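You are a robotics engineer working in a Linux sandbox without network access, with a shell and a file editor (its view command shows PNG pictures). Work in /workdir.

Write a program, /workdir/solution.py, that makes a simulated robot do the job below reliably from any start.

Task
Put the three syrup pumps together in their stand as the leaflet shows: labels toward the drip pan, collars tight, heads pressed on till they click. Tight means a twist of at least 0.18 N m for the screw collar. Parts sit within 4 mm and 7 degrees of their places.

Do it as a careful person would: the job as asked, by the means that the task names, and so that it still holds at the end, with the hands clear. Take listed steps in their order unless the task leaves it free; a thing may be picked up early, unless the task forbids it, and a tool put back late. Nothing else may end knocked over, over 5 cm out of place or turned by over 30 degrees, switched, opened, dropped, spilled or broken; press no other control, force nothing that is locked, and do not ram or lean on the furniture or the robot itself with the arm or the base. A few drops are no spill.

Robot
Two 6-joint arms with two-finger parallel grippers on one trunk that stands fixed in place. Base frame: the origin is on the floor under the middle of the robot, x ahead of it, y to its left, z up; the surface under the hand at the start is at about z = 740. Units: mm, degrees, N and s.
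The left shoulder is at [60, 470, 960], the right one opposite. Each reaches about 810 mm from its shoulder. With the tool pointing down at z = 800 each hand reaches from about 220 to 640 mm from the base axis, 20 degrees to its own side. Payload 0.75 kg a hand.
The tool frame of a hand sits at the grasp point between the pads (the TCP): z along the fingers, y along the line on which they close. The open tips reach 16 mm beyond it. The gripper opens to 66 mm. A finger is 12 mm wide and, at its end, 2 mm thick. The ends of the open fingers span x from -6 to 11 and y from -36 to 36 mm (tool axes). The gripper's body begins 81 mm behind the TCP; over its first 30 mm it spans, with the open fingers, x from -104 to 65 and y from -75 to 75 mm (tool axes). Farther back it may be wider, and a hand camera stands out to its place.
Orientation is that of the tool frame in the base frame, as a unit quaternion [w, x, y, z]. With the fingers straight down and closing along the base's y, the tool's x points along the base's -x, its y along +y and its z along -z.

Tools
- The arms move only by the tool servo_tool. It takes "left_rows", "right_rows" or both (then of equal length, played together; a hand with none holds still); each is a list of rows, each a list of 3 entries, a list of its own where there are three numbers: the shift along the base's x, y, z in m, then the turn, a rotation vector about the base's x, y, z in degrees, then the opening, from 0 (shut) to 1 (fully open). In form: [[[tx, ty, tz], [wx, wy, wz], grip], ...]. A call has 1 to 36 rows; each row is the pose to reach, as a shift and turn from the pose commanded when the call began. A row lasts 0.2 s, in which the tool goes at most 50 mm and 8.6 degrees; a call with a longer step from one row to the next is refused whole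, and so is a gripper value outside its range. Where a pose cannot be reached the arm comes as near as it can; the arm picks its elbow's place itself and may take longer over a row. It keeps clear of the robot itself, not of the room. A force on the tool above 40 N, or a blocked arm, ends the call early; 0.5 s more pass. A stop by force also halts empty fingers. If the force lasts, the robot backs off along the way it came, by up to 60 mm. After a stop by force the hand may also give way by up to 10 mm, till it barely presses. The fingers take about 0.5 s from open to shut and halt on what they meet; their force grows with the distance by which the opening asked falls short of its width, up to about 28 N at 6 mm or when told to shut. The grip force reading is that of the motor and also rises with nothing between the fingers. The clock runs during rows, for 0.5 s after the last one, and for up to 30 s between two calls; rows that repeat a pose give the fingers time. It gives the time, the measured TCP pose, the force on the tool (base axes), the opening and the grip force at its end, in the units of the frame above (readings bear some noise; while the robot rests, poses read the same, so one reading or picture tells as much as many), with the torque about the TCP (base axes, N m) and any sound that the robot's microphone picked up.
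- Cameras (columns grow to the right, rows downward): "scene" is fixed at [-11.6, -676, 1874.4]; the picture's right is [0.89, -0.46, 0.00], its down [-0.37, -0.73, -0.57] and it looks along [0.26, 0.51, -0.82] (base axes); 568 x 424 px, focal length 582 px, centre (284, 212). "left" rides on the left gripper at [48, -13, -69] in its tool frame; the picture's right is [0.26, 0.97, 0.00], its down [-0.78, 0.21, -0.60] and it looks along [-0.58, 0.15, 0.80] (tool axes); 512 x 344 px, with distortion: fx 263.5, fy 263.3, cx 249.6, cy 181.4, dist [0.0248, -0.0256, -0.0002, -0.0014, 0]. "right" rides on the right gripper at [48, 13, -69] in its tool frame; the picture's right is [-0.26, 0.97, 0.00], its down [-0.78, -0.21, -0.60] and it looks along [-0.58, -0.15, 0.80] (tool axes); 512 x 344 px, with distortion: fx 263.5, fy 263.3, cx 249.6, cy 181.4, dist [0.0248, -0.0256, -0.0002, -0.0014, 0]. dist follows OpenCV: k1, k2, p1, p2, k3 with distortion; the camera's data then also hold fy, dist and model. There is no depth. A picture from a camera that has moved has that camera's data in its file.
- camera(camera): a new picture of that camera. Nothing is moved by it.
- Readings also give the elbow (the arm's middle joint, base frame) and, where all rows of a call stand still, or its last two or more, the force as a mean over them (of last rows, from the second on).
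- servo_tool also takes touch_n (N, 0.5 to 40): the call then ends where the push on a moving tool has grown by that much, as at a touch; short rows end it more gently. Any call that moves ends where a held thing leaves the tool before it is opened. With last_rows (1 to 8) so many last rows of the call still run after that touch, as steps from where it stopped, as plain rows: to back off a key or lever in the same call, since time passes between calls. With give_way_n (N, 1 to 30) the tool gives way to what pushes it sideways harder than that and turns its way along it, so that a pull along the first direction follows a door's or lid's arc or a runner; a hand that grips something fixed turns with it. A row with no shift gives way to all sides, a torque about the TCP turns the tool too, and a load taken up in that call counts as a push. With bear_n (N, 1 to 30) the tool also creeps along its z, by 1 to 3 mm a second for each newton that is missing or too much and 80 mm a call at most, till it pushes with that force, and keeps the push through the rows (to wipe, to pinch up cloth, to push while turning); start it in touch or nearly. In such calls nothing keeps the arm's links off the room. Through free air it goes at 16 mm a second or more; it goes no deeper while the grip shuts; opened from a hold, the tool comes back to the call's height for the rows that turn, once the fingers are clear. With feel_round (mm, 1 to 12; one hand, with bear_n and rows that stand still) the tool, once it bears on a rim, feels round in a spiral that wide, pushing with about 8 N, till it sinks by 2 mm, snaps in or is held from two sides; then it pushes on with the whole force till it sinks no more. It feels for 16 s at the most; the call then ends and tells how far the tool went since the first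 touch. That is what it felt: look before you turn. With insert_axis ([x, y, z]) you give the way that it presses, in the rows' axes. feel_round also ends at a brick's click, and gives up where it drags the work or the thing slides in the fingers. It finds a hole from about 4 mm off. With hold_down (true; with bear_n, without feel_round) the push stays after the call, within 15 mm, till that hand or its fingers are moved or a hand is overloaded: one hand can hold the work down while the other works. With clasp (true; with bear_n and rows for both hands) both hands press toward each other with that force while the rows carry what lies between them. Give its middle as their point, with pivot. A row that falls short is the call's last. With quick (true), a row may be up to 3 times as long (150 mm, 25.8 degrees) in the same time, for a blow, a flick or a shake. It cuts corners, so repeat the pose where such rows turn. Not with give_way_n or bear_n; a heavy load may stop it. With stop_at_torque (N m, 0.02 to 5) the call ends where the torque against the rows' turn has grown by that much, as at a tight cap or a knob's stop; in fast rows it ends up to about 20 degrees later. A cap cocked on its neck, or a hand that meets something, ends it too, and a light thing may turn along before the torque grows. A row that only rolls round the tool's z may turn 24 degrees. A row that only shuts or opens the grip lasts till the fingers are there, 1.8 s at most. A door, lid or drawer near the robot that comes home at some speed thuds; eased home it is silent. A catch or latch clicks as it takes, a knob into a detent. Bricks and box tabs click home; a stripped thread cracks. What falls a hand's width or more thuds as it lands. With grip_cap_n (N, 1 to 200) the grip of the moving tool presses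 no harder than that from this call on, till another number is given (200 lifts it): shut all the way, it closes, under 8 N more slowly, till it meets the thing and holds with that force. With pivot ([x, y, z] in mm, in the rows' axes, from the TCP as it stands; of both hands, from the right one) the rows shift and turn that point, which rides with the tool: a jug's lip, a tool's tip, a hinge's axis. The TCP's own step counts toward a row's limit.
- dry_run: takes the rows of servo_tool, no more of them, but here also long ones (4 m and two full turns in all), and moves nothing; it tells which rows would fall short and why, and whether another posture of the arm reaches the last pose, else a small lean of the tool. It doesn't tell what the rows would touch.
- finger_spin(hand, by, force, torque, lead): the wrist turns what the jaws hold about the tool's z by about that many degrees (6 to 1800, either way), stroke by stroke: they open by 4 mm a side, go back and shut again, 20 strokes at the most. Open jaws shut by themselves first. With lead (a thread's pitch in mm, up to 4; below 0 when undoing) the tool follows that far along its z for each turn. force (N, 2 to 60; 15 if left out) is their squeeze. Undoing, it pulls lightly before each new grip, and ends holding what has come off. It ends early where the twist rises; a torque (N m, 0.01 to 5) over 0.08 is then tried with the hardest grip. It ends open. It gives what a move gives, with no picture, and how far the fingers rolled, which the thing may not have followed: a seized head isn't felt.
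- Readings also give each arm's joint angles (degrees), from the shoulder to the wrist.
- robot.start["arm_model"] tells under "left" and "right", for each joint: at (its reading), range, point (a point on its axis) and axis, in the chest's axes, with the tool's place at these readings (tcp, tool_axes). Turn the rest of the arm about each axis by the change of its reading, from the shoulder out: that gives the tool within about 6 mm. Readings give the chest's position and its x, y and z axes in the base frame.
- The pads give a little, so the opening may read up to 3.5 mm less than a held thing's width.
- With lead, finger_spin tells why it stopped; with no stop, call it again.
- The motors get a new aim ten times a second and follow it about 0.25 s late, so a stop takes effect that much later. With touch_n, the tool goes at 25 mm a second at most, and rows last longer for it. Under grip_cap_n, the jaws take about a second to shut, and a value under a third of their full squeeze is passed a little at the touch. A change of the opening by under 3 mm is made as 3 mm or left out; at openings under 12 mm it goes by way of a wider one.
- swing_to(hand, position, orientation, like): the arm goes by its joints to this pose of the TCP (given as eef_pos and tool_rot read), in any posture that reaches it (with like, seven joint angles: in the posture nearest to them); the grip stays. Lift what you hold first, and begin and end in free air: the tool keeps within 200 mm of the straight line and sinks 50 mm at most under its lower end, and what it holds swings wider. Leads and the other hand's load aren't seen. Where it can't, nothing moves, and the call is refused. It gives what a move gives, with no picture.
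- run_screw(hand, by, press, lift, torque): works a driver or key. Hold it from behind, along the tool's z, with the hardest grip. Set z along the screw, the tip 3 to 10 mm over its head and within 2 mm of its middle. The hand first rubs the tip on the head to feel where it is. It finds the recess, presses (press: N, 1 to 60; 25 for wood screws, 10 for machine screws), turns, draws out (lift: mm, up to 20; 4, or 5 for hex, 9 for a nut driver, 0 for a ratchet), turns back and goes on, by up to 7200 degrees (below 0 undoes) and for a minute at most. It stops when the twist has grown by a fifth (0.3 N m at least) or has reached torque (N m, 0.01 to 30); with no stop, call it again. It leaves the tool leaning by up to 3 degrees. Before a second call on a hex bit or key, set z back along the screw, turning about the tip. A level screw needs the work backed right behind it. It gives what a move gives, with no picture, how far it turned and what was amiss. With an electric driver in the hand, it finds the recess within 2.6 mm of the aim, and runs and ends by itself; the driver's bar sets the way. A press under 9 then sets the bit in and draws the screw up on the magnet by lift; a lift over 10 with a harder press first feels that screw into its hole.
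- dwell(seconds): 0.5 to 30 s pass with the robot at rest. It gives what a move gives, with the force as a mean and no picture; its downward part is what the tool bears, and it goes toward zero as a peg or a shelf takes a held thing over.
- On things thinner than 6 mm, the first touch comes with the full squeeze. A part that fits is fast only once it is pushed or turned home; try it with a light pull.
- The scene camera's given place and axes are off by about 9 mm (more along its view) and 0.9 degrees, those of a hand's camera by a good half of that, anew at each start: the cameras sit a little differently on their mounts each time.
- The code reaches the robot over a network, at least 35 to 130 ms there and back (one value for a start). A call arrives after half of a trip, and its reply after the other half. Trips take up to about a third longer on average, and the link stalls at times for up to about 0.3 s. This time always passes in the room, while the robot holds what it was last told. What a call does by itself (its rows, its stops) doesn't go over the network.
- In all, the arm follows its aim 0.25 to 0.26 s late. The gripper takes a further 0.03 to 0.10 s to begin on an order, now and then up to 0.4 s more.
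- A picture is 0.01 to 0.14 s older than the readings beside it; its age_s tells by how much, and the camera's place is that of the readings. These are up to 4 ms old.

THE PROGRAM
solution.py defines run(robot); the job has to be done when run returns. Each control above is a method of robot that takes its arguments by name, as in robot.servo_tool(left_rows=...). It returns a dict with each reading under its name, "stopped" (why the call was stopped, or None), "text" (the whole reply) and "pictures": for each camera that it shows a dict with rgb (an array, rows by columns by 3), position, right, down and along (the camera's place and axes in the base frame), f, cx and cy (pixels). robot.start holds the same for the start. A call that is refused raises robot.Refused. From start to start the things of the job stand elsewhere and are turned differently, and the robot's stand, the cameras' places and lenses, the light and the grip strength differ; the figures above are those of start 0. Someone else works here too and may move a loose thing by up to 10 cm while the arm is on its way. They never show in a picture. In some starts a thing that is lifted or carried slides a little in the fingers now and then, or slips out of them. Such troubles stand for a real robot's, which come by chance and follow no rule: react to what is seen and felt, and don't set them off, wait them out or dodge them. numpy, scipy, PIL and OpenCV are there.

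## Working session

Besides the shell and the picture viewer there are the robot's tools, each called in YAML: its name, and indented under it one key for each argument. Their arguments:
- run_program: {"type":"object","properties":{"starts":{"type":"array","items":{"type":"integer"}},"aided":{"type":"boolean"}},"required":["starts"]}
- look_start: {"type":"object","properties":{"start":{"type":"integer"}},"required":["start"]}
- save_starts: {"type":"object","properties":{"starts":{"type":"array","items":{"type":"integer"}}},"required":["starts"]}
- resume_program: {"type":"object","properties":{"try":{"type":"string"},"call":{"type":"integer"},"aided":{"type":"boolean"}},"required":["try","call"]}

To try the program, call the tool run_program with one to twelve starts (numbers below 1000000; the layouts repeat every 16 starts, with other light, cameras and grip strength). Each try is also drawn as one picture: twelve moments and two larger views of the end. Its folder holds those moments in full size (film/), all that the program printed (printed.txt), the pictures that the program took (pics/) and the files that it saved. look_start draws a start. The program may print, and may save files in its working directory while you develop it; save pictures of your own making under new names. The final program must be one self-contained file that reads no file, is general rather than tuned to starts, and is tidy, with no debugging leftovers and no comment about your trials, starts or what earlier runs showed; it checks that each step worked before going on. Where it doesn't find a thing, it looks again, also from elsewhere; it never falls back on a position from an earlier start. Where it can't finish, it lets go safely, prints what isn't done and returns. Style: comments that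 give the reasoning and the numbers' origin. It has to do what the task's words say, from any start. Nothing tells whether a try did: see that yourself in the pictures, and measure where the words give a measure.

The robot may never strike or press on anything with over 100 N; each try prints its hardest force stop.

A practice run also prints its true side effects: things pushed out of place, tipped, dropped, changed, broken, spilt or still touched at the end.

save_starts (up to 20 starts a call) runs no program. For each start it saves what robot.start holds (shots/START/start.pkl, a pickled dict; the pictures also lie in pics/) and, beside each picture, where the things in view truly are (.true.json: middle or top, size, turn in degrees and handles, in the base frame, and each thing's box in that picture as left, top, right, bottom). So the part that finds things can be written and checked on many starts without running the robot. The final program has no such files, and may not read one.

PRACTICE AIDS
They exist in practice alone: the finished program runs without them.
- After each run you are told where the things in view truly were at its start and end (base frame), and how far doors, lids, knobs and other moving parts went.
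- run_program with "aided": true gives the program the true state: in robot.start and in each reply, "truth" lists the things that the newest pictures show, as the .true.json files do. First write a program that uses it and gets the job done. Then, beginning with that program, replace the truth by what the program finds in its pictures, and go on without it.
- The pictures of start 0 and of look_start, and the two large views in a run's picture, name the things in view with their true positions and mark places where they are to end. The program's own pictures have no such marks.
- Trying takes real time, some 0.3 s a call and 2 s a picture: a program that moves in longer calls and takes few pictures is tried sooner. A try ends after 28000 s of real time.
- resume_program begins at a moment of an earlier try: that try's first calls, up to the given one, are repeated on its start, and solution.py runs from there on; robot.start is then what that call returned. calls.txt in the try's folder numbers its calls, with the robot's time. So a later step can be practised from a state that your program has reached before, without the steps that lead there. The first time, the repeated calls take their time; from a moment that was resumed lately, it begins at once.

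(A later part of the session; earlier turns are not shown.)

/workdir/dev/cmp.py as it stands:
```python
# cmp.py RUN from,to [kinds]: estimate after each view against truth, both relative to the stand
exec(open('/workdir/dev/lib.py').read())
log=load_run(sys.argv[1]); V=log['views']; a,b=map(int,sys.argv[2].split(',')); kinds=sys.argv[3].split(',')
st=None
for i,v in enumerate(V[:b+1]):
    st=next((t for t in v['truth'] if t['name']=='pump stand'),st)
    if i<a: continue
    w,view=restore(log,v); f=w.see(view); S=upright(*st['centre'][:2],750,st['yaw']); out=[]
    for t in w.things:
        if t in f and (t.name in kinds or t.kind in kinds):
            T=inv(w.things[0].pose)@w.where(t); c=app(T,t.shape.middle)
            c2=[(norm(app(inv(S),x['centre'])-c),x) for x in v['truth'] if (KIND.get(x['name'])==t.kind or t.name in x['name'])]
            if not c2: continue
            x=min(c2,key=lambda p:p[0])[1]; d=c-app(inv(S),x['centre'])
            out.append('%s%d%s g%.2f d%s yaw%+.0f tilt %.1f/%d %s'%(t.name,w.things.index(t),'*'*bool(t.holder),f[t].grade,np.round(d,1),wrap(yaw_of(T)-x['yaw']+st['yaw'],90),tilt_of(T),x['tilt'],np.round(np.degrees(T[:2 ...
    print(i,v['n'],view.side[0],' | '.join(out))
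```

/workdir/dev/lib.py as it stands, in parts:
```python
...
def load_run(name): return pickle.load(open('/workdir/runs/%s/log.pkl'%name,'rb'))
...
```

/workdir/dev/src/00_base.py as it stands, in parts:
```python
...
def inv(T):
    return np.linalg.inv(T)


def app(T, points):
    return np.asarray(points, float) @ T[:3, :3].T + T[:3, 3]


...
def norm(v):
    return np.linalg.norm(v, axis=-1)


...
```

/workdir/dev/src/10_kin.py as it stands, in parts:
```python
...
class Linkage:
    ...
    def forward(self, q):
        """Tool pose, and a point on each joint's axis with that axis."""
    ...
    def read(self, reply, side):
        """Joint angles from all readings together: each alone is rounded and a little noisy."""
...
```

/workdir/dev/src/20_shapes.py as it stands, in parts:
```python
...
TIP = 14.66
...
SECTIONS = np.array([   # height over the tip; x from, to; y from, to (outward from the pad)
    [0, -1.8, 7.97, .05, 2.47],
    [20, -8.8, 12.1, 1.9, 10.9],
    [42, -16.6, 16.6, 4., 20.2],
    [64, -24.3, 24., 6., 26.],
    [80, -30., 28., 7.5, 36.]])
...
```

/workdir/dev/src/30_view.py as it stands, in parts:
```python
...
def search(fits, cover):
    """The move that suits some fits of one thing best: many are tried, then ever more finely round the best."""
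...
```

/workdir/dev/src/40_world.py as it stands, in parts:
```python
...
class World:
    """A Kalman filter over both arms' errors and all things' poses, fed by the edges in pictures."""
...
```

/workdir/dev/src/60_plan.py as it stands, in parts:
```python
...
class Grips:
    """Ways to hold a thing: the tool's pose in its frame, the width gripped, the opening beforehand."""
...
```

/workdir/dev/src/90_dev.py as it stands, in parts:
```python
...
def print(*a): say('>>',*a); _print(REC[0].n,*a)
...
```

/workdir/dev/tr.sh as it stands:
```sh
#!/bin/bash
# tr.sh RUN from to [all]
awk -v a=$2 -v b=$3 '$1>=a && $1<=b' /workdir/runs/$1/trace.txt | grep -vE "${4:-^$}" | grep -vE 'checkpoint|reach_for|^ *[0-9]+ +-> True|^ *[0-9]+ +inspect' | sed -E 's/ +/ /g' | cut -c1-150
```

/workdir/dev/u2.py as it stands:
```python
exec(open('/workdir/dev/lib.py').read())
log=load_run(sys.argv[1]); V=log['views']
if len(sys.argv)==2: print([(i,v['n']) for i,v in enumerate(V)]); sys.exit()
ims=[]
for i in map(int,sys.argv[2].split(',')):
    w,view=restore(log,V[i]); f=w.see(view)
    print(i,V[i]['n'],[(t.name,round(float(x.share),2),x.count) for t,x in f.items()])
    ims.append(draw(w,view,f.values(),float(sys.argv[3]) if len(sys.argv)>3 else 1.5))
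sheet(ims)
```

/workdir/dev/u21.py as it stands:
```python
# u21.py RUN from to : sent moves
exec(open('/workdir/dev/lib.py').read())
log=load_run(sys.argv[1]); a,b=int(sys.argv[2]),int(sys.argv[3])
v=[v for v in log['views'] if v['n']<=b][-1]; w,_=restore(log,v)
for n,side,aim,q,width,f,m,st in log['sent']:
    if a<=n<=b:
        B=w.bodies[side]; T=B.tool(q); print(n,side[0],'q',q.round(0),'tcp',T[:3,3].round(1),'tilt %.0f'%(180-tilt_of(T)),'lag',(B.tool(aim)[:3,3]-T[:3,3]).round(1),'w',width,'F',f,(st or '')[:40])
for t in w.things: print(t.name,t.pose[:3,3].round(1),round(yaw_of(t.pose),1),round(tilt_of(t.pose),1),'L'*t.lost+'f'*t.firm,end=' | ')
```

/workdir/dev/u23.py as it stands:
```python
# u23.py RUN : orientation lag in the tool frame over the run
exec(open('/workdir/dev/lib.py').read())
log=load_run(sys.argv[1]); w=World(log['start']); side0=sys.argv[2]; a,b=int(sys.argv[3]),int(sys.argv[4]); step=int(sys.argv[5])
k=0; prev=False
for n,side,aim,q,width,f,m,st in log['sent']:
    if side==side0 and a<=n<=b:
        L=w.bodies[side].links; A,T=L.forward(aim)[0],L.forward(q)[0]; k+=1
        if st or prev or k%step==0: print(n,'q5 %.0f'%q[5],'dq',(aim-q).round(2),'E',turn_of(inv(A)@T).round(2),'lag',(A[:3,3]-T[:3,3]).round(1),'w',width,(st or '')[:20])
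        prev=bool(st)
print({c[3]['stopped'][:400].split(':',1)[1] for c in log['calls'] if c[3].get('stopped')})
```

View /workdir/dev/v.png

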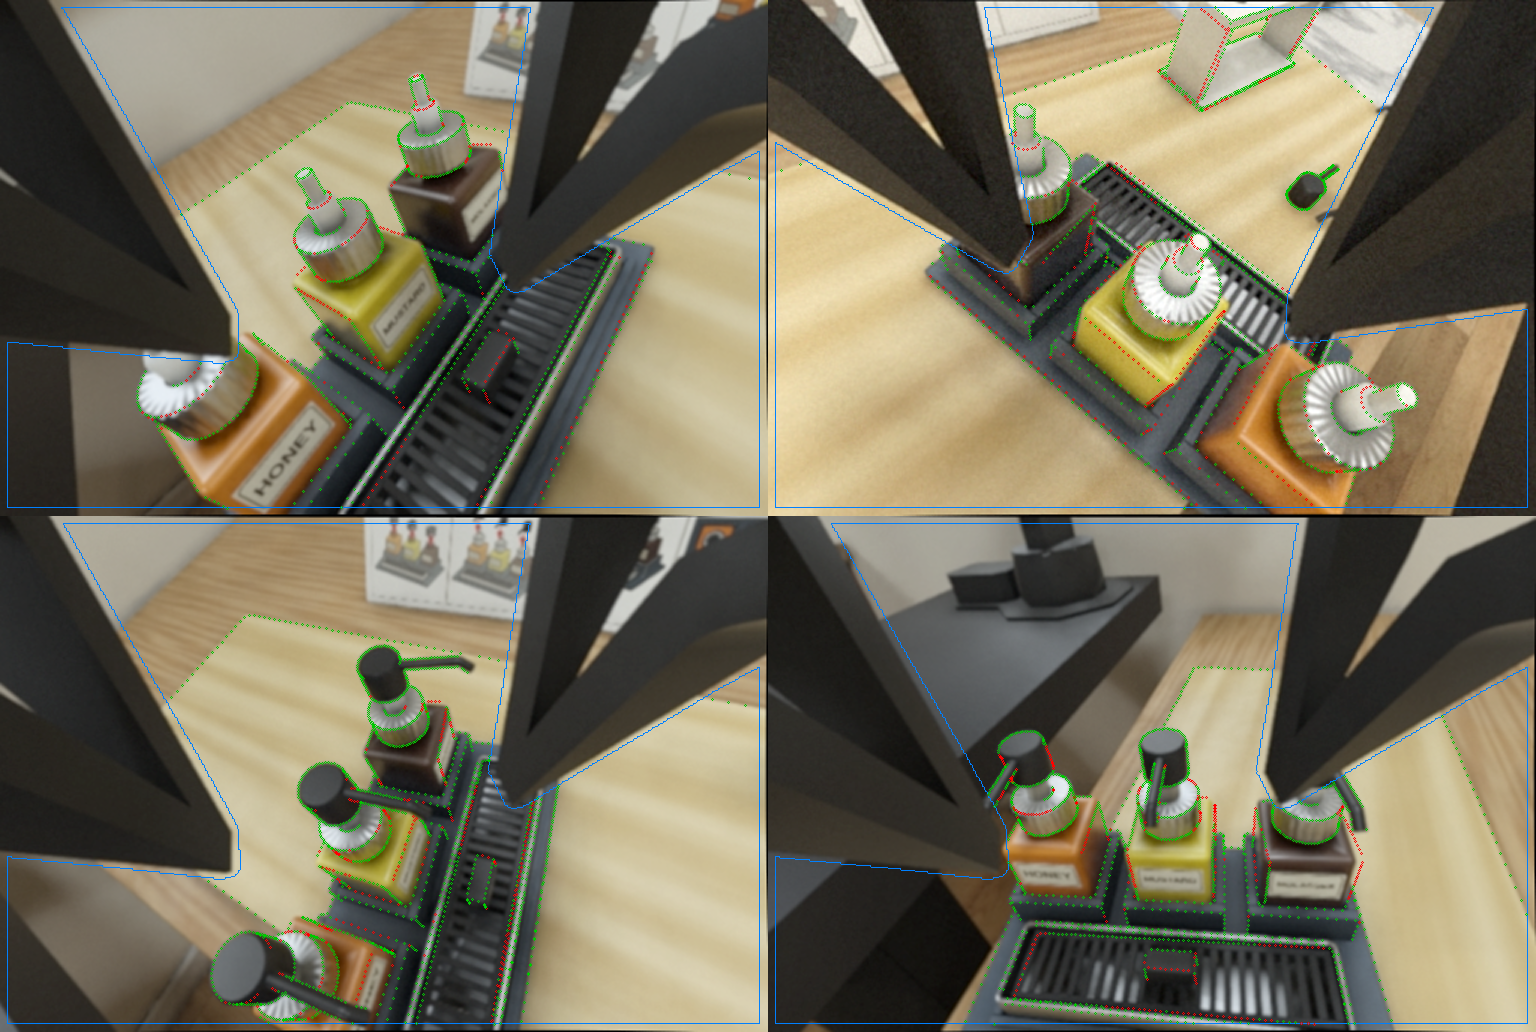

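```bash
cd /workdir/runs; python3 - <<'E'
import glob,re,collections,numpy as np
G=collections.defaultdict(list); F=[]
for f in sorted(glob.glob('029*/trace.txt')):
    L=open(f).read().split('\n'); seated=False
    for i,l in enumerate(L):
        if ' let_go' in l: seated=len(l.split())>3
        if ' tighten' in l: seated=True
        if ' withdraw' in l: seated=False
        m=re.search(r'measure ([a-z]+)\d+ \[(.*?)\] (True|False)',l)
        if m and seated:
            g=max(map(float,m[2].split())); G[m[1]].append(g)
            if m[3]=='False': F.append((f[:11],l.split()[0],m[1],m[2]))
for k,v in G.items(): print(k,len(v),np.sort(v)[:8],np.median(v))
print(F)
E
grep -h " height" 029*/trace.txt | awk '{gsub(/[0-9]+$/,"",$3); print $3,$5}' | sort -k1,1 -k2,2n | awk '{a[$1]=a[$1]" "sprintf("%.1f",$2)} END{for(k in a) print k,a[k]}' | cut -c1-700
```

```text
honey 12 [0.91 0.92 0.94 0.98 0.98 0.99 0.99 1.  ] 0.99
mustard 12 [0.87 0.88 0.92 0.94 0.95 0.96 0.97 0.97] 0.965
molasses 12 [0.84 0.89 0.91 0.93 0.97 0.98 1.   1.01] 0.99
pan 13 [0.82 0.83 0.87 0.9  0.94 0.94 0.95 0.96] 0.95
grate 19 [0.8  0.8  0.87 0.9  0.92 0.92 0.93 0.94] 0.94
pump 38 [0.71 0.75 0.75 0.76 0.77 0.79 0.8  0.83] 0.945
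collar 76 [0.89 0.91 0.92 0.94 0.94 0.94 0.95 0.95] 1.0
head 39 [0.77 0.79 0.81 0.82 0.83 0.83 0.83 0.83] 0.87
[('029_start18', '372', 'pump', '0.71 0.71'), ('029_start20', '327', 'pump', '0.74 0.75')]
mustard  -0.6 -0.1 0.1 0.1 0.2 0.3 0.4 0.4 0.5 0.5 0.5 0.5 9.3 9.3 9.4 9.5 9.7 10.0 10.1 10.3 10.7 11.1 11.1 12.5 13.1 17.4 17.5 17.8 17.9 18.1 18.2 18.4 18.4 18.4 18.8 19.1 19.2 19.9 23.6 24.1 24.8 25.3
molasses  -0.8 -0.6 -0.5 -0.4 -0.2 -0.2 -0.2 -0.1 0.1 0.3 0.3 0.5 8.5 9.4 9.8 9.9 10.3 10.4 10.6 10.8 11.0 11.2 12.5 12.7 16.8 17.3 17.7 17.7 17.7 18.5 19.1 19.1 19.3 20.0 20.3 20.7 21.2 21.3 22.0 26.5
pump  -1.8 -1.5 -1.4 -1.4 -1.3 -1.2 -1.1 -1.0 -1.0 -0.9 -0.9 -0.8 -0.7 -0.7 -0.7 -0.6 -0.5 -0.4 -0.3 -0.1 -0.1 -0.1 -0.0 0.1 0.1 0.4 0.4 0.5 0.6 0.9 0.9 0.9 1.2 1.2 1.3 1.3 1.8 2.1 2.2 2.3 2.3 2.4 2.5 2.7 2.9 3.1 3.2 3.2 3.3 3.3 3.4 3.6 3.6 3.6 3.6 3.7 3.9 3.9 4.1 4.2 4.3 4.3 4.5 4.8 4.9 5.0 5.0 5.9 6.5 6.8 7.0 7.4 60.3 60.4 62.0 62.0 62.5 63.0 63.0 63.0 63.3 63.3 63.3 63.5 63.5 63.6 63.7 63.7 63.7 63.8 63.9 63.9 64.1 64.2 64.2 64.3 64.3 64.4 64.8 64.8 64.9 64.9 65.0 65.0 65.5 66.0 66.0 69.8 74.7 75.3 75.6 76.3 76.3 76.8
head  5.0 5.0 5.4 5.4 5.6 5.6 5.8 5.8 5.9 5.9 5.9 5.9 5.9 5.9 6.0 6.0 6.0 6.0 6.2 6.2 6.3 6.3 6.5 6.5 6.6 6.6 6.6 6.6 6.7 6.7 6.7 6.7 6.8 6.8 6.8 6.8 6.8 6.8 6.9 6.9 6.9 6.9 7.0 7.0 7.0 7.0 7.1 7.1 7.1 7.1 7.1 7.1 7.2 7.2 7.2 7.2 7.3 7.3 7.3 7.3 7.3 7.3 7.3 7.3 7.4 7.4 7.5 7.5 7.5 7.5 7.6 7.6 7.6 7.7 7.7 7.7 7.7 8.1 8.1 8.2 8.3 8.4 8.7 9.1 9.2 9.4 10.0 10.5 10.7 10.9 11.0 11.1 11.2 11.2 11.2 11.2 11.3 11.6 11.7 11.7 11.8 11.9 11.9 12.0
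grate  -1.1 -0.5 -0.2 -0.1 0.0 0.1 0.2 0.3 0.3 0.4 0.4 0.5 0.7 0.8 0.9 1.0 1.3 1.4 5.5 6.1 6.2 6.4 6.6 6.6 6.8 7.3 7.4 7.6 7.6 7.7 7.8 7.8 8.0 8.3 8.5 8.6 8.7 8.7 8.8 8.8 8.8 9.4 9.6 10.2 12.1 12.3 12.7 12.7 12.7 13.0 15.0 15.3 15.5 15.7 16.6 16.9 16.9 17.0 17.4 17.6 19.0 19.1 20.4 20.9
honey  -0.5 -0.4 -0.1 -0.1 -0.1 -0.1 0.1 0.2 0.2 0.5 0.5 1.0 8.8 9.3 9.9 10.2 10.4 10.5 11.0 11.0 11.2 11.5 11.6 11.7 13.6 14.9 17.2 17.4 17.6 18.0 18.1 18.1 18.5 18.6 18.7 18.9 19.1 19.6 19.6 19.9 20.4 20.8 21.4 22.4 22.8 23.4
collar  -1.4 -1.0 -0.9 -0.8 -0.8 -0.8 -0.8 -0.8 -0.7 -0.7 -0.7 -0.6 -0.6 -0.6 -0.6 -0.5 -0.5 -0.3 -0.1 -0.1 -0.1 -0.1 -0.1 -0.1 -0.0 0.0 0.3 0.3 0.4 0.5 0.5 0.6 0.7 0.8 1.0 1.7 3.5 3.5 4.0 4.2 4.6 5.1 5.6 5.7 5.8 5.9 6.2 6.8 6.9 7.1 7.1 7.6 8.5 8.8 9.1 9.2 9.5 10.3 10.8 10.9 11.1 11.5
```

```bash
cd /workdir/dev; python3 u24.py 029_start18 029_start23 | cut -c1-170; python3 u23.py 029_start23 left 176 200 1 | cut -c1-150
```

```text
029_start18 left start [ 319.5  153.2 1034.3] [-0.97  0.78  0.16]
    start 68 q5 -156..134 E [ 0.98 -0.7  -0.12] p [1.4 0.4 8.4] b [ 0.   -1.07 -0.52  0.03  0.12 -0.  ] rms [0.24 0.57 0.34 0.07 0.13 0.27]
    131 held t 148 q5 -160..148 E [-0.88 -0.47  0.05] p [ 2.3 -2.   4.4] b [-0.18 -0.89 -0.28 -0.07 -0.15 -0.  ] rms [0.18 0.56 0.25 0.09 0.16 0.29]
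    471 torque 34 q5 -159..148 E [-1.   -0.07 -0.16] p [4.8 0.9 3.4] b [ 0.29 -0.69 -0.26  0.05 -0.34 -0.  ] rms [0.14 0.13 0.24 0.09 0.13 0.33]
    601 torque 27 q5 -160..146 E [-0.57  2.52 -0.86] p [-0.1  6.8 -4.6] b [ 0.3   0.19  0.55 -0.02 -1.99  0.  ] rms [0.16 0.29 0.26 0.09 0.23 0.2 ]
    673 torque 31 q5 -132..139 E [-0.62  2.02 -1.63] p [-1.5  6.8  8.6] b [ 0.16 -0.98 -1.2  -0.04  0.59 -0.  ] rms [0.22 0.48 0.22 0.09 0.13 0.18]
029_start18 right start [ 264.9 -115.8 1066.4] [ 1.03  0.66 -0.32]
    start 201 q5 -160..148 E [-0.97 -0.59 -0.21] p [0.5 0.6 8.1] b [-0.04 -0.54 -0.65  0.06  0.01  0.  ] rms [0.22 0.43 0.27 0.12 0.19 0.28]
    801 torque 51 q5 -57..143 E [-0.89 -0.37  0.33] p [ 2.  -1.1  8.9] b [-0.28 -0.57 -0.38  0.03 -0.08  0.  ] rms [0.14 0.48 0.2  0.14 0.15 0.33]
    878 force  70 q5 -151..142 E [ 0.55 -0.63 -0.37] p [3.  1.7 6.3] b [-0.07 -0.55 -0.14  0.01 -0.08  0.  ] rms [0.28 0.61 0.25 0.13 0.12 0.35]
    973 force  15 q5 -34..143 E [ 0.62 -0.88  0.3 ] p [ 8.3  4.9 -0.2] b [-0.15  1.03 -1.   -0.01 -0.65  0.  ] rms [0.28 0.32 0.45 0.19 0.3  0.42]
    997 force  22 q5 -61..142 E [ 0.91 -0.95  0.15] p [7.  1.8 6.2] b [-0.26 -0.47 -0.39 -0.24 -0.1   0.  ] rms [0.39 1.07 0.36 0.24 0.3  0.3 ]
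    1039 force  20 q5 -52..145 E [ 0.94 -0.94  0.27] p [7.6 1.8 4.9] b [-0.27 -0.16 -0.49 -0.13 -0.09  0.  ] rms [0.34 0.89 0.5  0.11 0.24 0.33]
029_start23 left start [ 336.7  108.8 1011.2] [-1.03  0.75  0.24]
    start 118 q5 -160..117 E [ 1.1  -0.68 -0.12] p [ 0.4 -0.7  8.9] b [-0.18 -0.81 -0.36 -0.01 -0.18  0.  ] rms [0.19 0.58 0.3  0.1  0.19 0.25]
    183 held t 110 q5 -160..149 E [-0.43 -0.92 -0.06] p [ 4.2 -0.6  5.2] b [-0.04 -0.73 -0.5  -0.03  0.01 -0.  ] rms [0.2  0.57 0.24 0.11 0.12 0.28]
    456 torque 18 q5 -33..91 E [-0.37 -1.04 -0.6 ] p [6.8 0.4 3.6] b [ 0.37 -0.87 -0.15  0.09 -0.46 -0.  ] rms [0.07 0.15 0.07 0.13 0.04 0.55]
029_start23 right start [ 355.9 -217.9  988.6] [ 0.77  0.93 -0.33]
    start 147 q5 -160..156 E [-0.67 -0.97 -0.2 ] p [1.1 0.7 6.3] b [-0.06 -0.55 -0.32  0.03 -0.17  0.  ] rms [0.18 0.49 0.29 0.11 0.22 0.35]
    561 torque 54 q5 -160..148 E [-0.28 -0.92 -0.43] p [1.5 5.4 4.2] b [ 0.1  -0.21 -0.39 -0.01 -0.6   0.  ] rms [0.13 0.35 0.25 0.07 0.1  0.34]
    648 torque 114 q5 -157..112 E [-0.32 -1.07  0.17] p [3.5 5.4 9.2] b [-0.21 -0.71 -0.52  0.06  0.06  0.  ] rms [0.17 0.63 0.29 0.09 0.14 0.36]
177 q5 15 dq [-0.97  1.03  0.31  1.66 -1.58 -1.94] E [ 1.23 -0.03 -0.16] lag [ 1.2 -1.8 -6.9] w 42.0 
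179 q5 15 dq [-0.97  1.12  0.4   1.98 -1.42 -2.48] E [ 1.29 -0.38  0.08] lag [-0.1 -0.8 -7.7] w 42.0 
180 q5 14 dq [-1.    1.25  0.26  1.98 -1.29 -2.52] E [ 1.24 -0.48  0.05] lag [-0.1 -1.1 -7.9] w 42.0 
181 q5 14 dq [-0.73  0.65  0.07  1.69 -1.43 -1.82] E [ 1.28  0.45 -0.14] lag [ 3.  -1.4 -3.8] w 42.0 
182 q5 14 dq [-0.71  0.66  0.06  1.82 -1.54 -1.8 ] E [ 1.4   0.54 -0.22] lag [ 3.6 -1.2 -3.7] w 26.4 
183 q5 14 dq [-0.76 -0.49 -0.52  2.   -0.47 -2.14] E [1.85 1.12 0.15] lag [ 6.1 -1.3  5.3] w 0.0 stopped in row 5 (le
184 q5 14 dq [ 0.04 -0.    0.01 -0.32  0.    0.06] E [-0.24  0.05  0.17] lag [-0.3 -0.6 -0.1] w 13.9 
185 q5 12 dq [-0.24 -0.68 -0.37 -0.03  0.01  0.11] E [ 0.23  1.03 -0.26] lag [ 2.2 -2.4  5.6] w 13.9 
187 q5 -49 dq [-0.28 -0.94  0.71 -0.94 -1.06 -0.62] E [-1.6   0.14  0.5 ] lag [-4.6 -4.   5. ] w 66.1 
189 q5 -126 dq [ 0.37 -2.01  3.13 -1.26 -2.82  0.62] E [-1.02 -1.99  0.55] lag [0.4 1.2 4.8] w 66.1 
191 q5 -85 dq [ 0.77 -2.18  1.87 -1.14 -1.6   1.06] E [-2.14 -0.88 -0.01] lag [-2.6  2.7  6.5] w 66.1 
193 q5 43 dq [ 0.23 -0.57  0.48  0.38  0.01 -0.23] E [ 0.31 -0.2   0.31] lag [-2.5  2.5  0.4] w 66.1 
194 q5 44 dq [ 0.09 -0.66  0.51  0.62 -0.14 -0.16] E [ 0.61 -0.19  0.01] lag [-2.1  2.5  0.7] w 66.1 
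196 q5 104 dq [-0.14 -0.34  0.45  0.9  -0.79 -0.23] E [ 0.45 -1.07 -0.02] lag [ 0.6  2.3 -0.3] w 66.1 
198 q5 -56 dq [-0.26 -0.81  0.75 -0.86 -0.65 -0.1 ] E [-1.06 -0.22  0.06] lag [-4.4 -0.9 -0.7] w 66.1 
200 q5 -97 dq [ 0.79 -1.2   1.36 -1.21 -1.75  0.51] E [-1.59 -1.57  0.38] lag [0.9 1.  1.8] w 66.1 
{' the held thing left the tool; the commanded pose is now the measured one', ' the torque grew by the amount asked; the commanded pose is now the mea
```

```bash
cd /workdir/dev; python3 u2.py 029_start18 199,200,201,198; ./tr.sh 029_start18 1007 1060 'see|settle' | head -30
```

```text
199 1002 [('stand', 0.56, 198), ('rack', 0.69, 282), ('pan', 0.59, 90), ('grate', 0.67, 53), ('pump', 0.15, 32), ('honey', 0.43, 68), ('mustard', 0.44, 90), ('molasses', 0.36, 23), ('head', 0.17, 16), ('head', 0.26, 112), ('collar', 0.22, 64), ('collar', 0.47, 108), ('collar', 0.34, 59), ('board', 0.89, 46)]
200 1004 [('stand', 0.41, 156), ('pan', 0.4, 90), ('grate', 0.66, 73), ('pump', 0.3, 63), ('honey', 0.42, 94), ('mustard', 0.29, 58), ('molasses', 0.32, 77), ('head', 0.29, 52), ('head', 0.41, 117), ('collar', 0.36, 131), ('collar', 0.44, 77), ('collar', 0.34, 94)]
201 1007 [('stand', 0.31, 258), ('rack', 0.53, 138), ('pan', 0.46, 40), ('grate', 0.43, 18), ('pump', 0.4, 31), ('pump', 0.46, 31), ('honey', 0.18, 34), ('mustard', 0.36, 83), ('molasses', 0.25, 56), ('head', 0.25, 80), ('head', 0.26, 74), ('collar', 0.51, 130), ('collar', 0.57, 127), ('board', 0.68, 30)]
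198 990 [('rack', 0.97, 19), ('head', 0.9, 135)]
1007 measure stand0 [0.61 0.61] False [0. 0. 0. 0. 0. 0.] firm
1007 -> False
1007 >> the stand has been moved
1024 discover [stand0] [6] [[ 113.68 -264.18] [692.13 314.27]] [740.00 750.00]
1024 find stand 0.92<408 33 749 y87 t0> 0.92<408 33 749 y87 t0> 0.75<347 36 750 y-92 t0> 0.70<406 35 749 y-92 t1> 0.68<412 111 749 y87 t0>
1028 measure head16 [0.88 0.88] True [-0.4 0.3 0.3 -0. 0. -0.6] firm
1028 plan head16 -> [1.99 right 312 0]
1028 take right head16 312
1039 !! [] stopped in row 6 (right hand): the force on the tool passed its limit at 40 N (the readings are from after the stop); the commanded pose is
1039 >> trying again: stopped in row 6 (right hand): the force on the tool passed its limit at 40 N (the readings are from after the stop); the comman
1039 withdraw
1046 measure stand0 [0.64 0.65] False [0. 0. 0. 0. 0. 0.] firm
1048 measure stand0 [0.72 0.71] False [0. 0. 0. 0. 0. 0.] firm
1048 -> False
1048 >> the stand has been moved
```

View /workdir/dev/v.png

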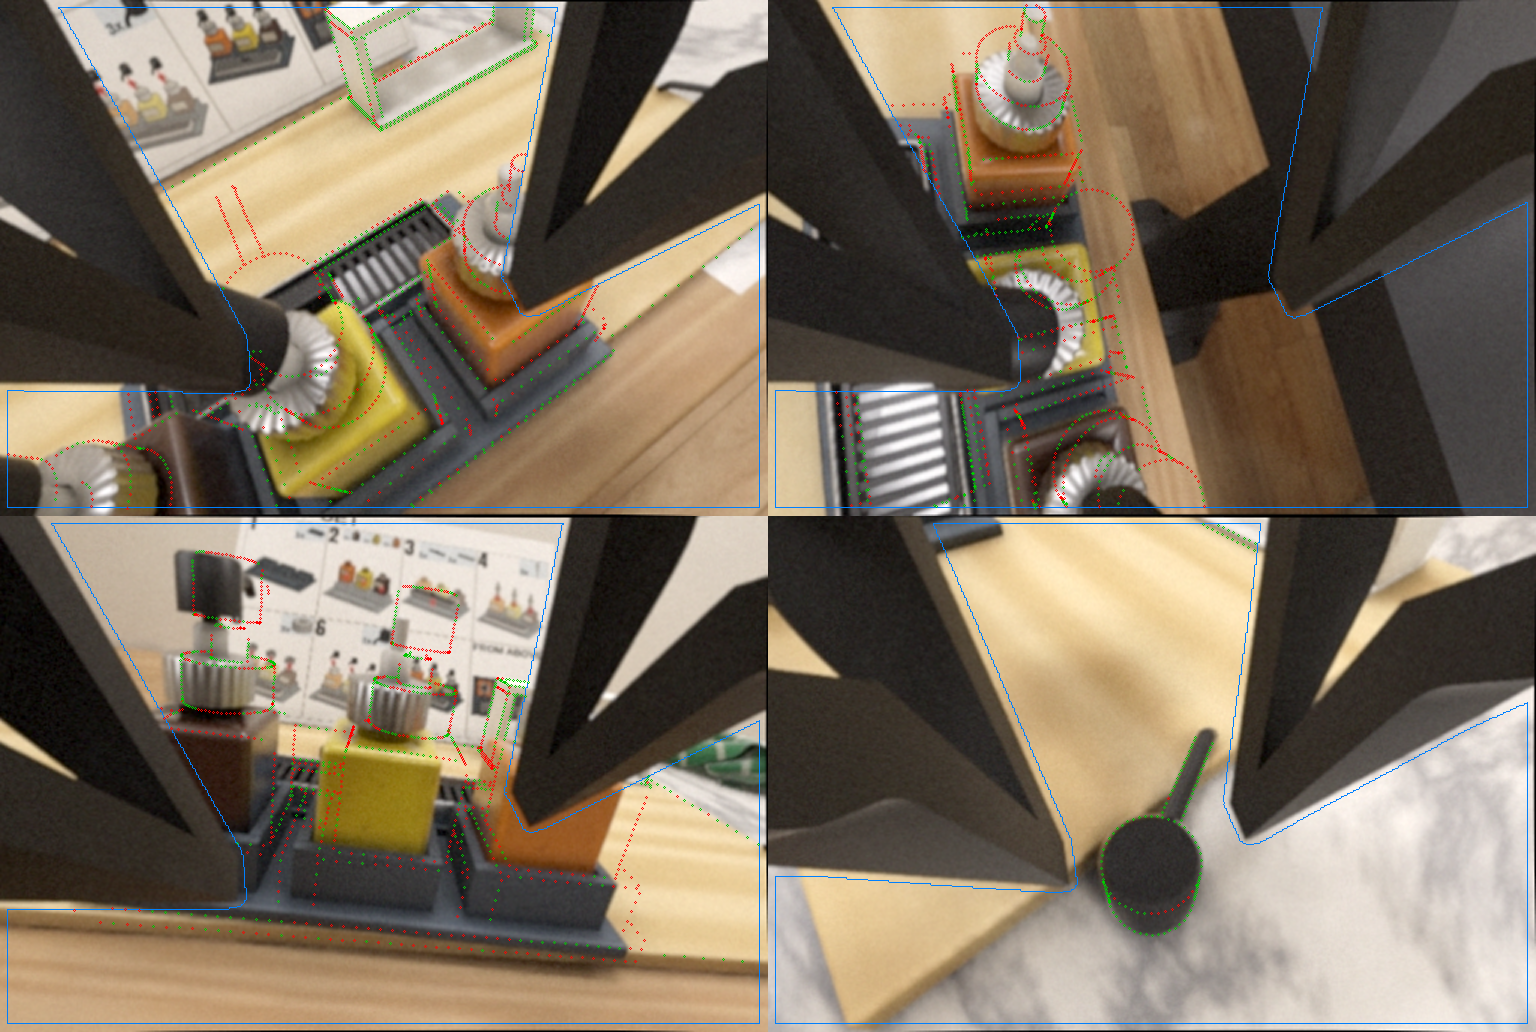

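```bash
cd /workdir/dev; ./tr.sh 029_start16 618 640 'settle|see'; ./tr.sh 029_start20 551 570 'settle|see'; ./tr.sh 029_start27 688 700 'settle|see'; ./tr.sh 029_start27 803 820 'settle|see'; grep -h "tie collar" ../runs/029*/trace.txt | awk '{print $4,$5,$6}' | tr -d '[' | awk 'NR%2==0' | tr '\n' ';'; python3 cmp.py 029_start16 124,130 collar | cut -c1-200;
```

```text
 618 >> twist 0.12 [0.07 0.15 0.19 0.21 0.21 0.25 0.28]
 624 measure collar9 [1.04] True [-0.7 -0.7 -2.3 -2.7 -2.9 -1.3] 
 624 -> False
 624 tighten collar9 honey5
 551 >> twist 0.02 [0.17 0.27]
 557 measure collar9 [1.04] True [-0.9 -0.4 -3.3 -3.7 -1.4 2.4] 
 557 -> False
 557 tighten collar9 mustard6
 688 >> twist 0.09 [0.08 0.22 0.23 0.24 0.24 0.22 0.18 0.22 0.24 0.23 0.22 0.23 0.26]
 694 measure collar15 [1.] True [-0.6 -0.9 -3.5 -3.6 -1.3 -1.3] 
 694 -> False
 694 tighten collar15 mustard6
 803 >> twist 0.09 [0.09 0.22 0.26]
 809 measure collar12 [0.96] True [-0.6 -1.9 -3.2 -3.5 -1.7 1.7] 
 809 -> False
 809 tighten collar12 molasses7
0.46 0.13 2.12;1.06 1.18 1.66;1.6 0.04 0.84;0.87 0.22 2.84;1.84 0.43 2.68;0.87 0.99 3.07;0.92 0.38 1.51;0.44 1.31 2.99;0.38 1.17 2.07;1.84 0.42 2.43;0.95 1.76 1.82;0.95 0.25 2.07;0.92 0.14 2.;0.56 1.37 2.05;0.58 1.54 1.6;1.24 0.48 1.04;0.84 1.2 1.43;1.14 1.49 1.71;0.76 1.59 2.1;1.75 0.49 1.6;0.33 0.99 1.67;0.81 1.18 3.03;1.08 0.46 2.22;0.78 1.53 1.62;0.65 0.7 1.51;1.3 1.15 3.34;0.79 1.2 1.47;0.48 0.38 3.39;0.88 0.26 0.67;0.79 0.79 2.08;0.2 0.44 2.22;0.65 0.61 1.76;0.92 0.9 2.81;0.81 0.02 1.89;0.63 0.28 2.59;0.58 0.9 1.3;124 655 l collar9 g1.08 d[-0.7 -0.5 -0.5] yaw-29 tilt 1.3/0 [-1.3  0.1] | collar12 g1.04 d[-1.1  0.3 -0.1] yaw-5 tilt 0.4/0 [ 0.3 -0.3] | collar15 g1.09 d[-0.9  0.4 -0.3] yaw+39 tilt 0.2/0 [ 0.  -0.2]
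125 657 l collar9 g1.13 d[-1.3 -0.3 -0.8] yaw-29 tilt 1.3/0 [-0.8 -1.1] | collar12 g1.08 d[-1.1  0.3 -0.1] yaw-5 tilt 0.4/0 [ 0.3 -0.3]
126 659 l 
127 661 l 
128 670 l 
129 672 l collar12 g1.00 d[-1.   0.3 -0.1] yaw-5 tilt 0.5/0 [ 0.4 -0.4] | collar15 g1.13 d[-0.8  0.4 -0.3] yaw+39 tilt 0.2/0 [-0.  -0.2]
130 674 l collar12 g1.06 d[-1.   0.3 -0.1] yaw-5 tilt 0.6/0 [ 0.4 -0.4] | collar15 g1.20 d[-0.8  0.4 -0.3] yaw+39 tilt 0.2/0 [-0.  -0.2]
```

```bash
cd /workdir; ls runs/029_start16; cd dev; cat > u26.py <<'E'
# twist readings
exec(open('/workdir/dev/lib.py').read())
import re
N=[];FR=[]
for r in sorted(glob.glob('/workdir/runs/029*')):
    log=load_run(r.split('/')[-1]); C=log['calls']; w=World(log['start'])
    side=None
    for i,c in enumerate(C[:-2]):
        if c[1]=='servo_tool' and C[i+1][1]=='dwell' and C[i+2][1]=='dwell':
            side=next(s[1] for s in log['sent'] if s[0]==c[0]); L=w.bodies[side].links
            z=L.forward(L.read(c[3],side))[0][:3,2]; m=[-np.dot(x[3][side+'_moment'],z) for x in C[i:i+3]]
            N.append(m); 
            if c[3][side+'_gripper_width']>45: FR.append((r[-2:],side[0],round(np.mean(m),2)))
            elif c[2].get('stop_at_torque') and not c[3]['stopped']: FR.append(round(np.mean(m),2))
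N=np.array(N); print('sd single',np.sqrt(N.var(1,ddof=1).mean()),'mean by index',(N-N.mean(1,keepdims=True)).mean(0))
print(' '.join(str(f if isinstance(f,float) else '| %s%s %.2f:'%f) for f in FR))
E
python3 u26.py
```

```text
calls.txt
film
film.png
log.pkl
pics
printed.txt
solution.py
trace.txt
sd single 0.04360596078940291 mean by index [ 0.02 -0.   -0.02]
| 16l 0.12: 0.06 0.12 0.07 0.06 0.1 0.13 0.05 | 16l 0.06: 0.06 0.14 0.15 0.1 0.09 0.1 0.06 | 16l 0.11: 0.1 0.13 0.11 0.08 0.1 0.14 0.09 | 16l 0.06: | 17l 0.05: 0.07 0.09 0.1 0.09 0.12 0.07 0.1 | 17l 0.06: 0.08 0.06 0.1 0.05 0.12 0.12 0.1 | 17l 0.05: 0.1 0.1 0.08 0.05 0.06 0.09 0.09 | 18l 0.08: 0.09 0.05 0.08 0.09 0.08 0.06 0.1 | 18l 0.07: 0.09 0.06 0.03 0.1 0.11 0.08 0.09 0.06 0.12 | 18l 0.07: | 18r 0.05: 0.12 0.11 0.08 0.13 0.12 0.12 0.13 | 19l 0.07: 0.09 0.1 0.1 0.06 0.12 0.11 0.09 | 19r 0.05: 0.14 0.08 0.08 0.12 0.12 0.13 0.15 | 19r 0.06: 0.08 0.12 0.08 0.09 0.09 0.12 0.13 | 20l 0.06: 0.07 0.09 0.11 0.06 0.06 0.1 0.04 | 20l 0.02: 0.06 0.06 0.09 0.05 0.08 0.11 0.06 | 20l 0.05: | 20r 0.08: 0.08 0.09 0.11 0.1 0.09 0.08 0.11 | 21l 0.07: 0.07 0.11 0.12 0.04 0.11 0.1 0.06 | 21l 0.07: 0.08 0.09 0.07 0.1 0.1 0.1 0.13 | 21r 0.11: 0.13 0.1 0.09 0.12 0.08 0.12 0.07 | 23l 0.10: 0.09 0.08 0.09 0.11 0.04 0.1 0.11 | 23r 0.07: 0.09 0.11 0.09 0.13 0.09 0.13 0.12 | 23r 0.09: 0.13 0.11 0.13 0.05 0.11 0.12 0.1 | 24l 0.05: 0.09 0.1 0.11 0.06 0.11 0.09 0.12 | 24l 0.06: 0.08 0.08 0.1 0.09 0.08 0.11 0.08 | 24l 0.08: 0.07 0.12 0.12 0.09 0.12 0.09 0.07 | 26l 0.02: 0.1 0.13 0.13 0.06 0.06 0.06 0.05 | 26l 0.05: 0.08 0.08 0.11 0.05 0.06 0.11 0.09 | 26r 0.08: 0.1 0.06 0.1 0.1 0.11 0.09 0.1 0.13 0.1 | 26r 0.07: | 27l 0.07: 0.09 0.1 0.08 0.06 0.09 0.08 0.1 | 27l 0.09: 0.12 0.11 0.12 0.11 0.07 0.1 0.07 | 27l 0.07: | 27l 0.08: 0.07 0.1 0.11 0.07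 0.09 0.11 0.07 | 27l 0.06: | 29l 0.05: 0.05 0.08 0.07 0.07 0.08 0.08 0.08 | 29l 0.05: 0.09 0.09 0.12 0.09 0.08 0.11 0.08 | 29l 0.06: 0.1 0.07 0.09 0.11 0.09 0.07 0.07 | 30l 0.10: 0.01 0.09 0.12 0.09 0.07 0.1 0.09 | 30l 0.06: 0.08 0.13 0.1 0.09 0.11 0.1 0.09 | 30r 0.07: 0.1 0.07 0.1 0.09 0.1 0.08 0.11
```

```bash
cd /workdir/dev; python3 u2.py 029_start30 155,160,161,166; python3 u21.py 029_start30 744 760 | head -14 | cut -c1-150;  python3 - <<'E'
exec(open('/workdir/dev/lib.py').read())
log=load_run('029_start30')
for i in (153,155,156,158,160,161,162,163,166,168): print(i,[(t['centre'],t['yaw'],t['tilt'],t['foot_top_z']) for t in log['views'][i]['truth'] if 'head' in t['name'] and t['tilt']>3])
E
```

```text
155 732 [('head', 0.96, 82), ('head', 0.99, 88), ('board', 0.87, 17)]
160 748 [('head', 0.9, 88), ('head', 1.0, 123)]
161 757 [('head', 0.92, 110), ('head', 0.39, 60)]
166 772 [('head', 1.0, 31), ('head', 0.96, 33), ('board', 0.83, 27)]
745 r q [19. 39. 94. 32. 82. 39.] tcp [ 371.4 -249.9  808.9] tilt 44 lag [ 3.9  3.1 -3.3] w 65.7 F [-5.0, -1.9, 1.5] 
747 r q [19. 43. 92. 33. 81. 35.] tcp [ 373.3 -247.9  786.7] tilt 45 lag [ 4.4  3.1 -3.4] w 39.6 F [-5.2, -2.1, 2.5] 
749 r q [19. 45. 92. 33. 80. 34.] tcp [ 373.4 -247.5  771.1] tilt 46 lag [ 5.   2.5 -3.5] w 39.6 F [-4.7, -1.6, 2.1] 
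750 r q [19. 46. 91. 33. 80. 33.] tcp [ 373.5 -247.3  767.5] tilt 46 lag [ 5.5  2.  -5.8] w 39.8 F [-4.5, 0.0, 4.3] 
751 r q [19. 46. 91. 34. 79. 33.] tcp [ 375.2 -247.5  768.3] tilt 46 lag [ 4.8  1.8 -7.9] w 39.8 F [-4.5, -0.3, 6.5] 
752 r q [19. 46. 91. 34. 80. 33.] tcp [ 373.5 -247.6  766.5] tilt 46 lag [ 5.6  1.4 -8.7] w 39.9 F [-7.3, -2.4, 10.0] 
753 r q [19. 46. 91. 33. 80. 34.] tcp [ 374.9 -247.9  766.7] tilt 46 lag [ 5.3  1.6 -9.6] w 40.2 F [-5.2, -2.4, 11.0] 
754 r q [19. 46. 91. 33. 80. 33.] tcp [ 374.9 -247.7  766.8] tilt 46 lag [ 4.9  2.5 -5.3] w 40.0 F [-1.1, -1.0, 6.5] 
755 r q [19. 46. 91. 33. 79. 33.] tcp [ 375.8 -247.8  767. ] tilt 46 lag [ 3.9  2.6 -5.5] w 23.7 F [1.6, -0.3, 7.3] 
756 r q [19. 42. 92. 33. 82. 35.] tcp [ 377.2 -248.7  792.9] tilt 45 lag [3.9 3.4 3. ] w 23.0 F [3.5, 1.6, -2.7] 
758 r q [ 51.  40.  63.  33.  53. -34.] tcp [379.   68.3 923.5] tilt 38 lag [0.5 6.9 4.4] w 22.7 F [-5.8, -6.5, 0.3] 
759 r q [ 57.  44.  62.  35.  42. -51.] tcp [356.6 121.1 912.1] tilt 44 lag [-3.2  4.1 -0. ] w 22.7 F [0.1, 1.1, 2.0] 
stand [399.1  53.6 749.9] 100.2 0.1 f | board [486.9  35.  749.3] -1.1 0.1  | rack [ 571.6 -232.2  750.5] 88.9 0.3 f | pan [434.4  60.4 757.8] 99.9 0.
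153 [([295.0, -303.0, 749.0], -90.0, 90, [730.0, 767.0])]
155 [([294.0, -304.0, 779.0], -94.0, 89, [760.0, 798.0])]
156 [([357.0, -264.0, 782.0], 63.0, 90, [765.0, 799.0])]
158 [([356.0, -264.0, 759.0], 59.0, 90, [740.0, 777.0])]
160 [([356.0, -264.0, 759.0], 59.0, 90, [740.0, 777.0])]
161 [([363.0, -265.0, 785.0], 105.0, 104, [763.0, 808.0])]
162 [([373.0, 128.0, 911.0], 106.0, 15, [895.0, 927.0])]
163 [([374.0, 125.0, 902.0], 105.0, 15, [887.0, 918.0])]
166 [([416.0, -266.0, 795.0], -83.0, 15, [779.0, 811.0])]
168 []
```

View /workdir/dev/v.png

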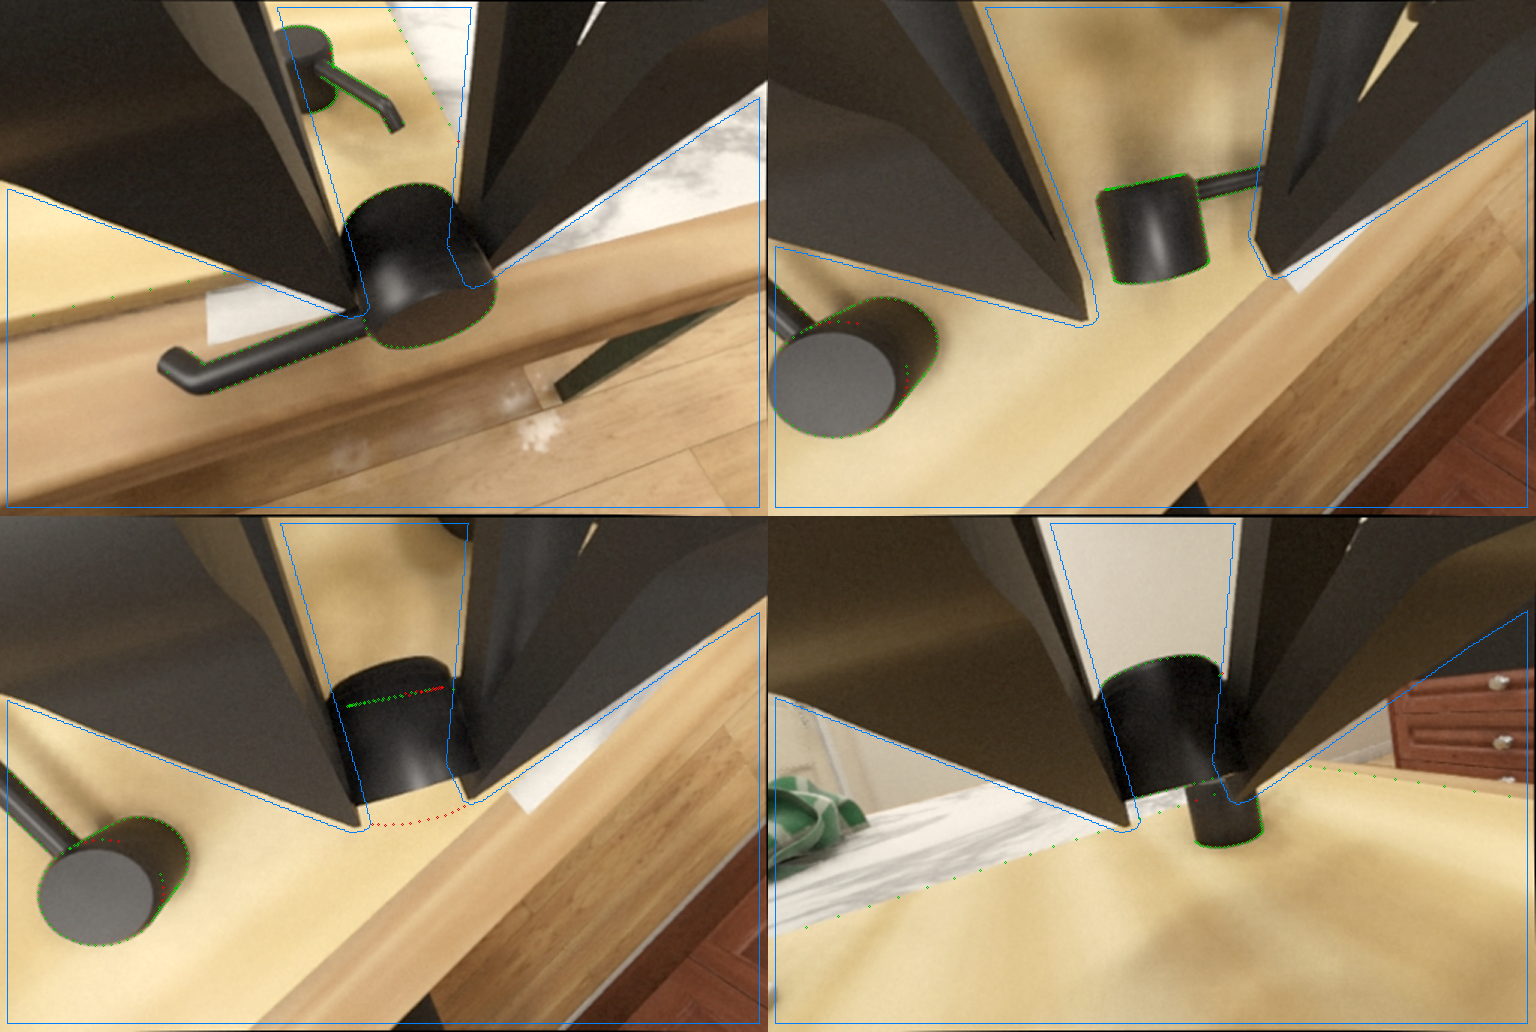

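```bash
cd /workdir/dev; cat > u27.py <<'E'
# clearance between the fingers and the spout for grips along the spout
exec(open('/workdir/dev/lib.py').read())
sp=np.c_[np.zeros(15),-np.linspace(12,44,15),np.full(15,17.1)]
def clear(hold,width):
    p=app(inv(hold),sp); h=TIP-p[:,2]; S=SECTIONS
    x0,x1,y0,y1=(np.interp(h,S[:,0],S[:,i]) for i in (1,2,3,4))
    o=np.c_[np.maximum(x0-p[:,0],p[:,0]-x1),np.maximum(width/2+y0-abs(p[:,1]),abs(p[:,1])-width/2-y1),-h]
    return (norm(np.maximum(o,0))+np.minimum(o.max(1),0)).min()-2.7
leans=(-160,-136,-118,-105,-90,-76,-62,62,76,90,105,120,134,180)
print(leans)
for z in (5.5,6.5,8):
  for yaw in (0,12,348,180,168,192):
    G=Grips([(0,0,z,(yaw,),24,0)],leans); print(z,yaw,np.array([min(clear(h,w) for w in (24,32,40)) for h in G.holds]).round(1))
E
python3 u27.py
```

```text
(-160, -136, -118, -105, -90, -76, -62, 62, 76, 90, 105, 120, 134, 180)
5.5 0 [ 1.5  0.8  2.3  2.8  2.6  1.6  0.1 -1.5  0.4  1.8  2.4  2.2  1.1  2.2]
5.5 12 [ 2.4  1.   1.4  2.4  3.1  2.8  1.9 -5.7 -2.9 -0.3  2.   2.8  2.5  2.2]
5.5 348 [ 1.   2.2  3.1  3.   1.4 -1.  -3.7  0.7  2.   2.7  2.6  1.4  1.   2.2]
5.5 180 [ 1.5  0.8  2.3  2.8  2.6  1.6  0.1 -1.5  0.4  1.8  2.4  2.2  1.1  2.2]
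5.5 168 [ 2.4  1.   1.4  2.4  3.1  2.8  1.9 -5.7 -2.9 -0.3  2.   2.8  2.5  2.2]
5.5 192 [ 1.   2.2  3.1  3.   1.4 -1.  -3.7  0.7  2.   2.7  2.6  1.4  1.   2.2]
6.5 0 [ 0.6 -0.1  1.3  1.8  1.6  0.7 -0.7 -2.2 -0.4  0.8  1.4  1.2  0.2  1.2]
6.5 12 [ 1.5  0.1  0.4  1.4  2.1  1.9  1.1 -6.3 -3.8 -1.3  0.9  1.7  1.5  1.2]
6.5 348 [-0.   1.3  2.1  1.9  0.4 -1.9 -4.5  0.   1.1  1.7  1.6  0.4  0.   1.2]
6.5 180 [ 0.6 -0.1  1.3  1.8  1.6  0.7 -0.7 -2.2 -0.4  0.8  1.4  1.2  0.2  1.2]
6.5 168 [ 1.5  0.1  0.4  1.4  2.1  1.9  1.1 -6.3 -3.8 -1.3  0.9  1.7  1.5  1.2]
6.5 192 [-0.   1.3  2.1  1.9  0.4 -1.9 -4.5  0.   1.1  1.7  1.6  0.4  0.   1.2]
8 0 [-0.8 -1.4 -0.1  0.2  0.1 -0.7 -1.9 -3.3 -1.8 -0.7 -0.2 -0.4 -1.1 -0.3]
8 12 [ 0.1 -1.1 -1.1 -0.1  0.6  0.6 -0.  -6.4 -4.9 -2.8 -0.6  0.2  0.1 -0.3]
8 348 [-1.5  0.1  0.7  0.4 -1.1 -3.2 -5.4 -1.  -0.2  0.2  0.  -1.1 -1.2 -0.3]
8 180 [-0.8 -1.4 -0.1  0.2  0.1 -0.7 -1.9 -3.3 -1.8 -0.7 -0.2 -0.4 -1.1 -0.3]
8 168 [ 0.1 -1.1 -1.1 -0.1  0.6  0.6 -0.  -6.4 -4.9 -2.8 -0.6  0.2  0.1 -0.3]
8 192 [-1.5  0.1  0.7  0.4 -1.1 -3.2 -5.4 -1.  -0.2  0.2  0.  -1.1 -1.2 -0.3]
```

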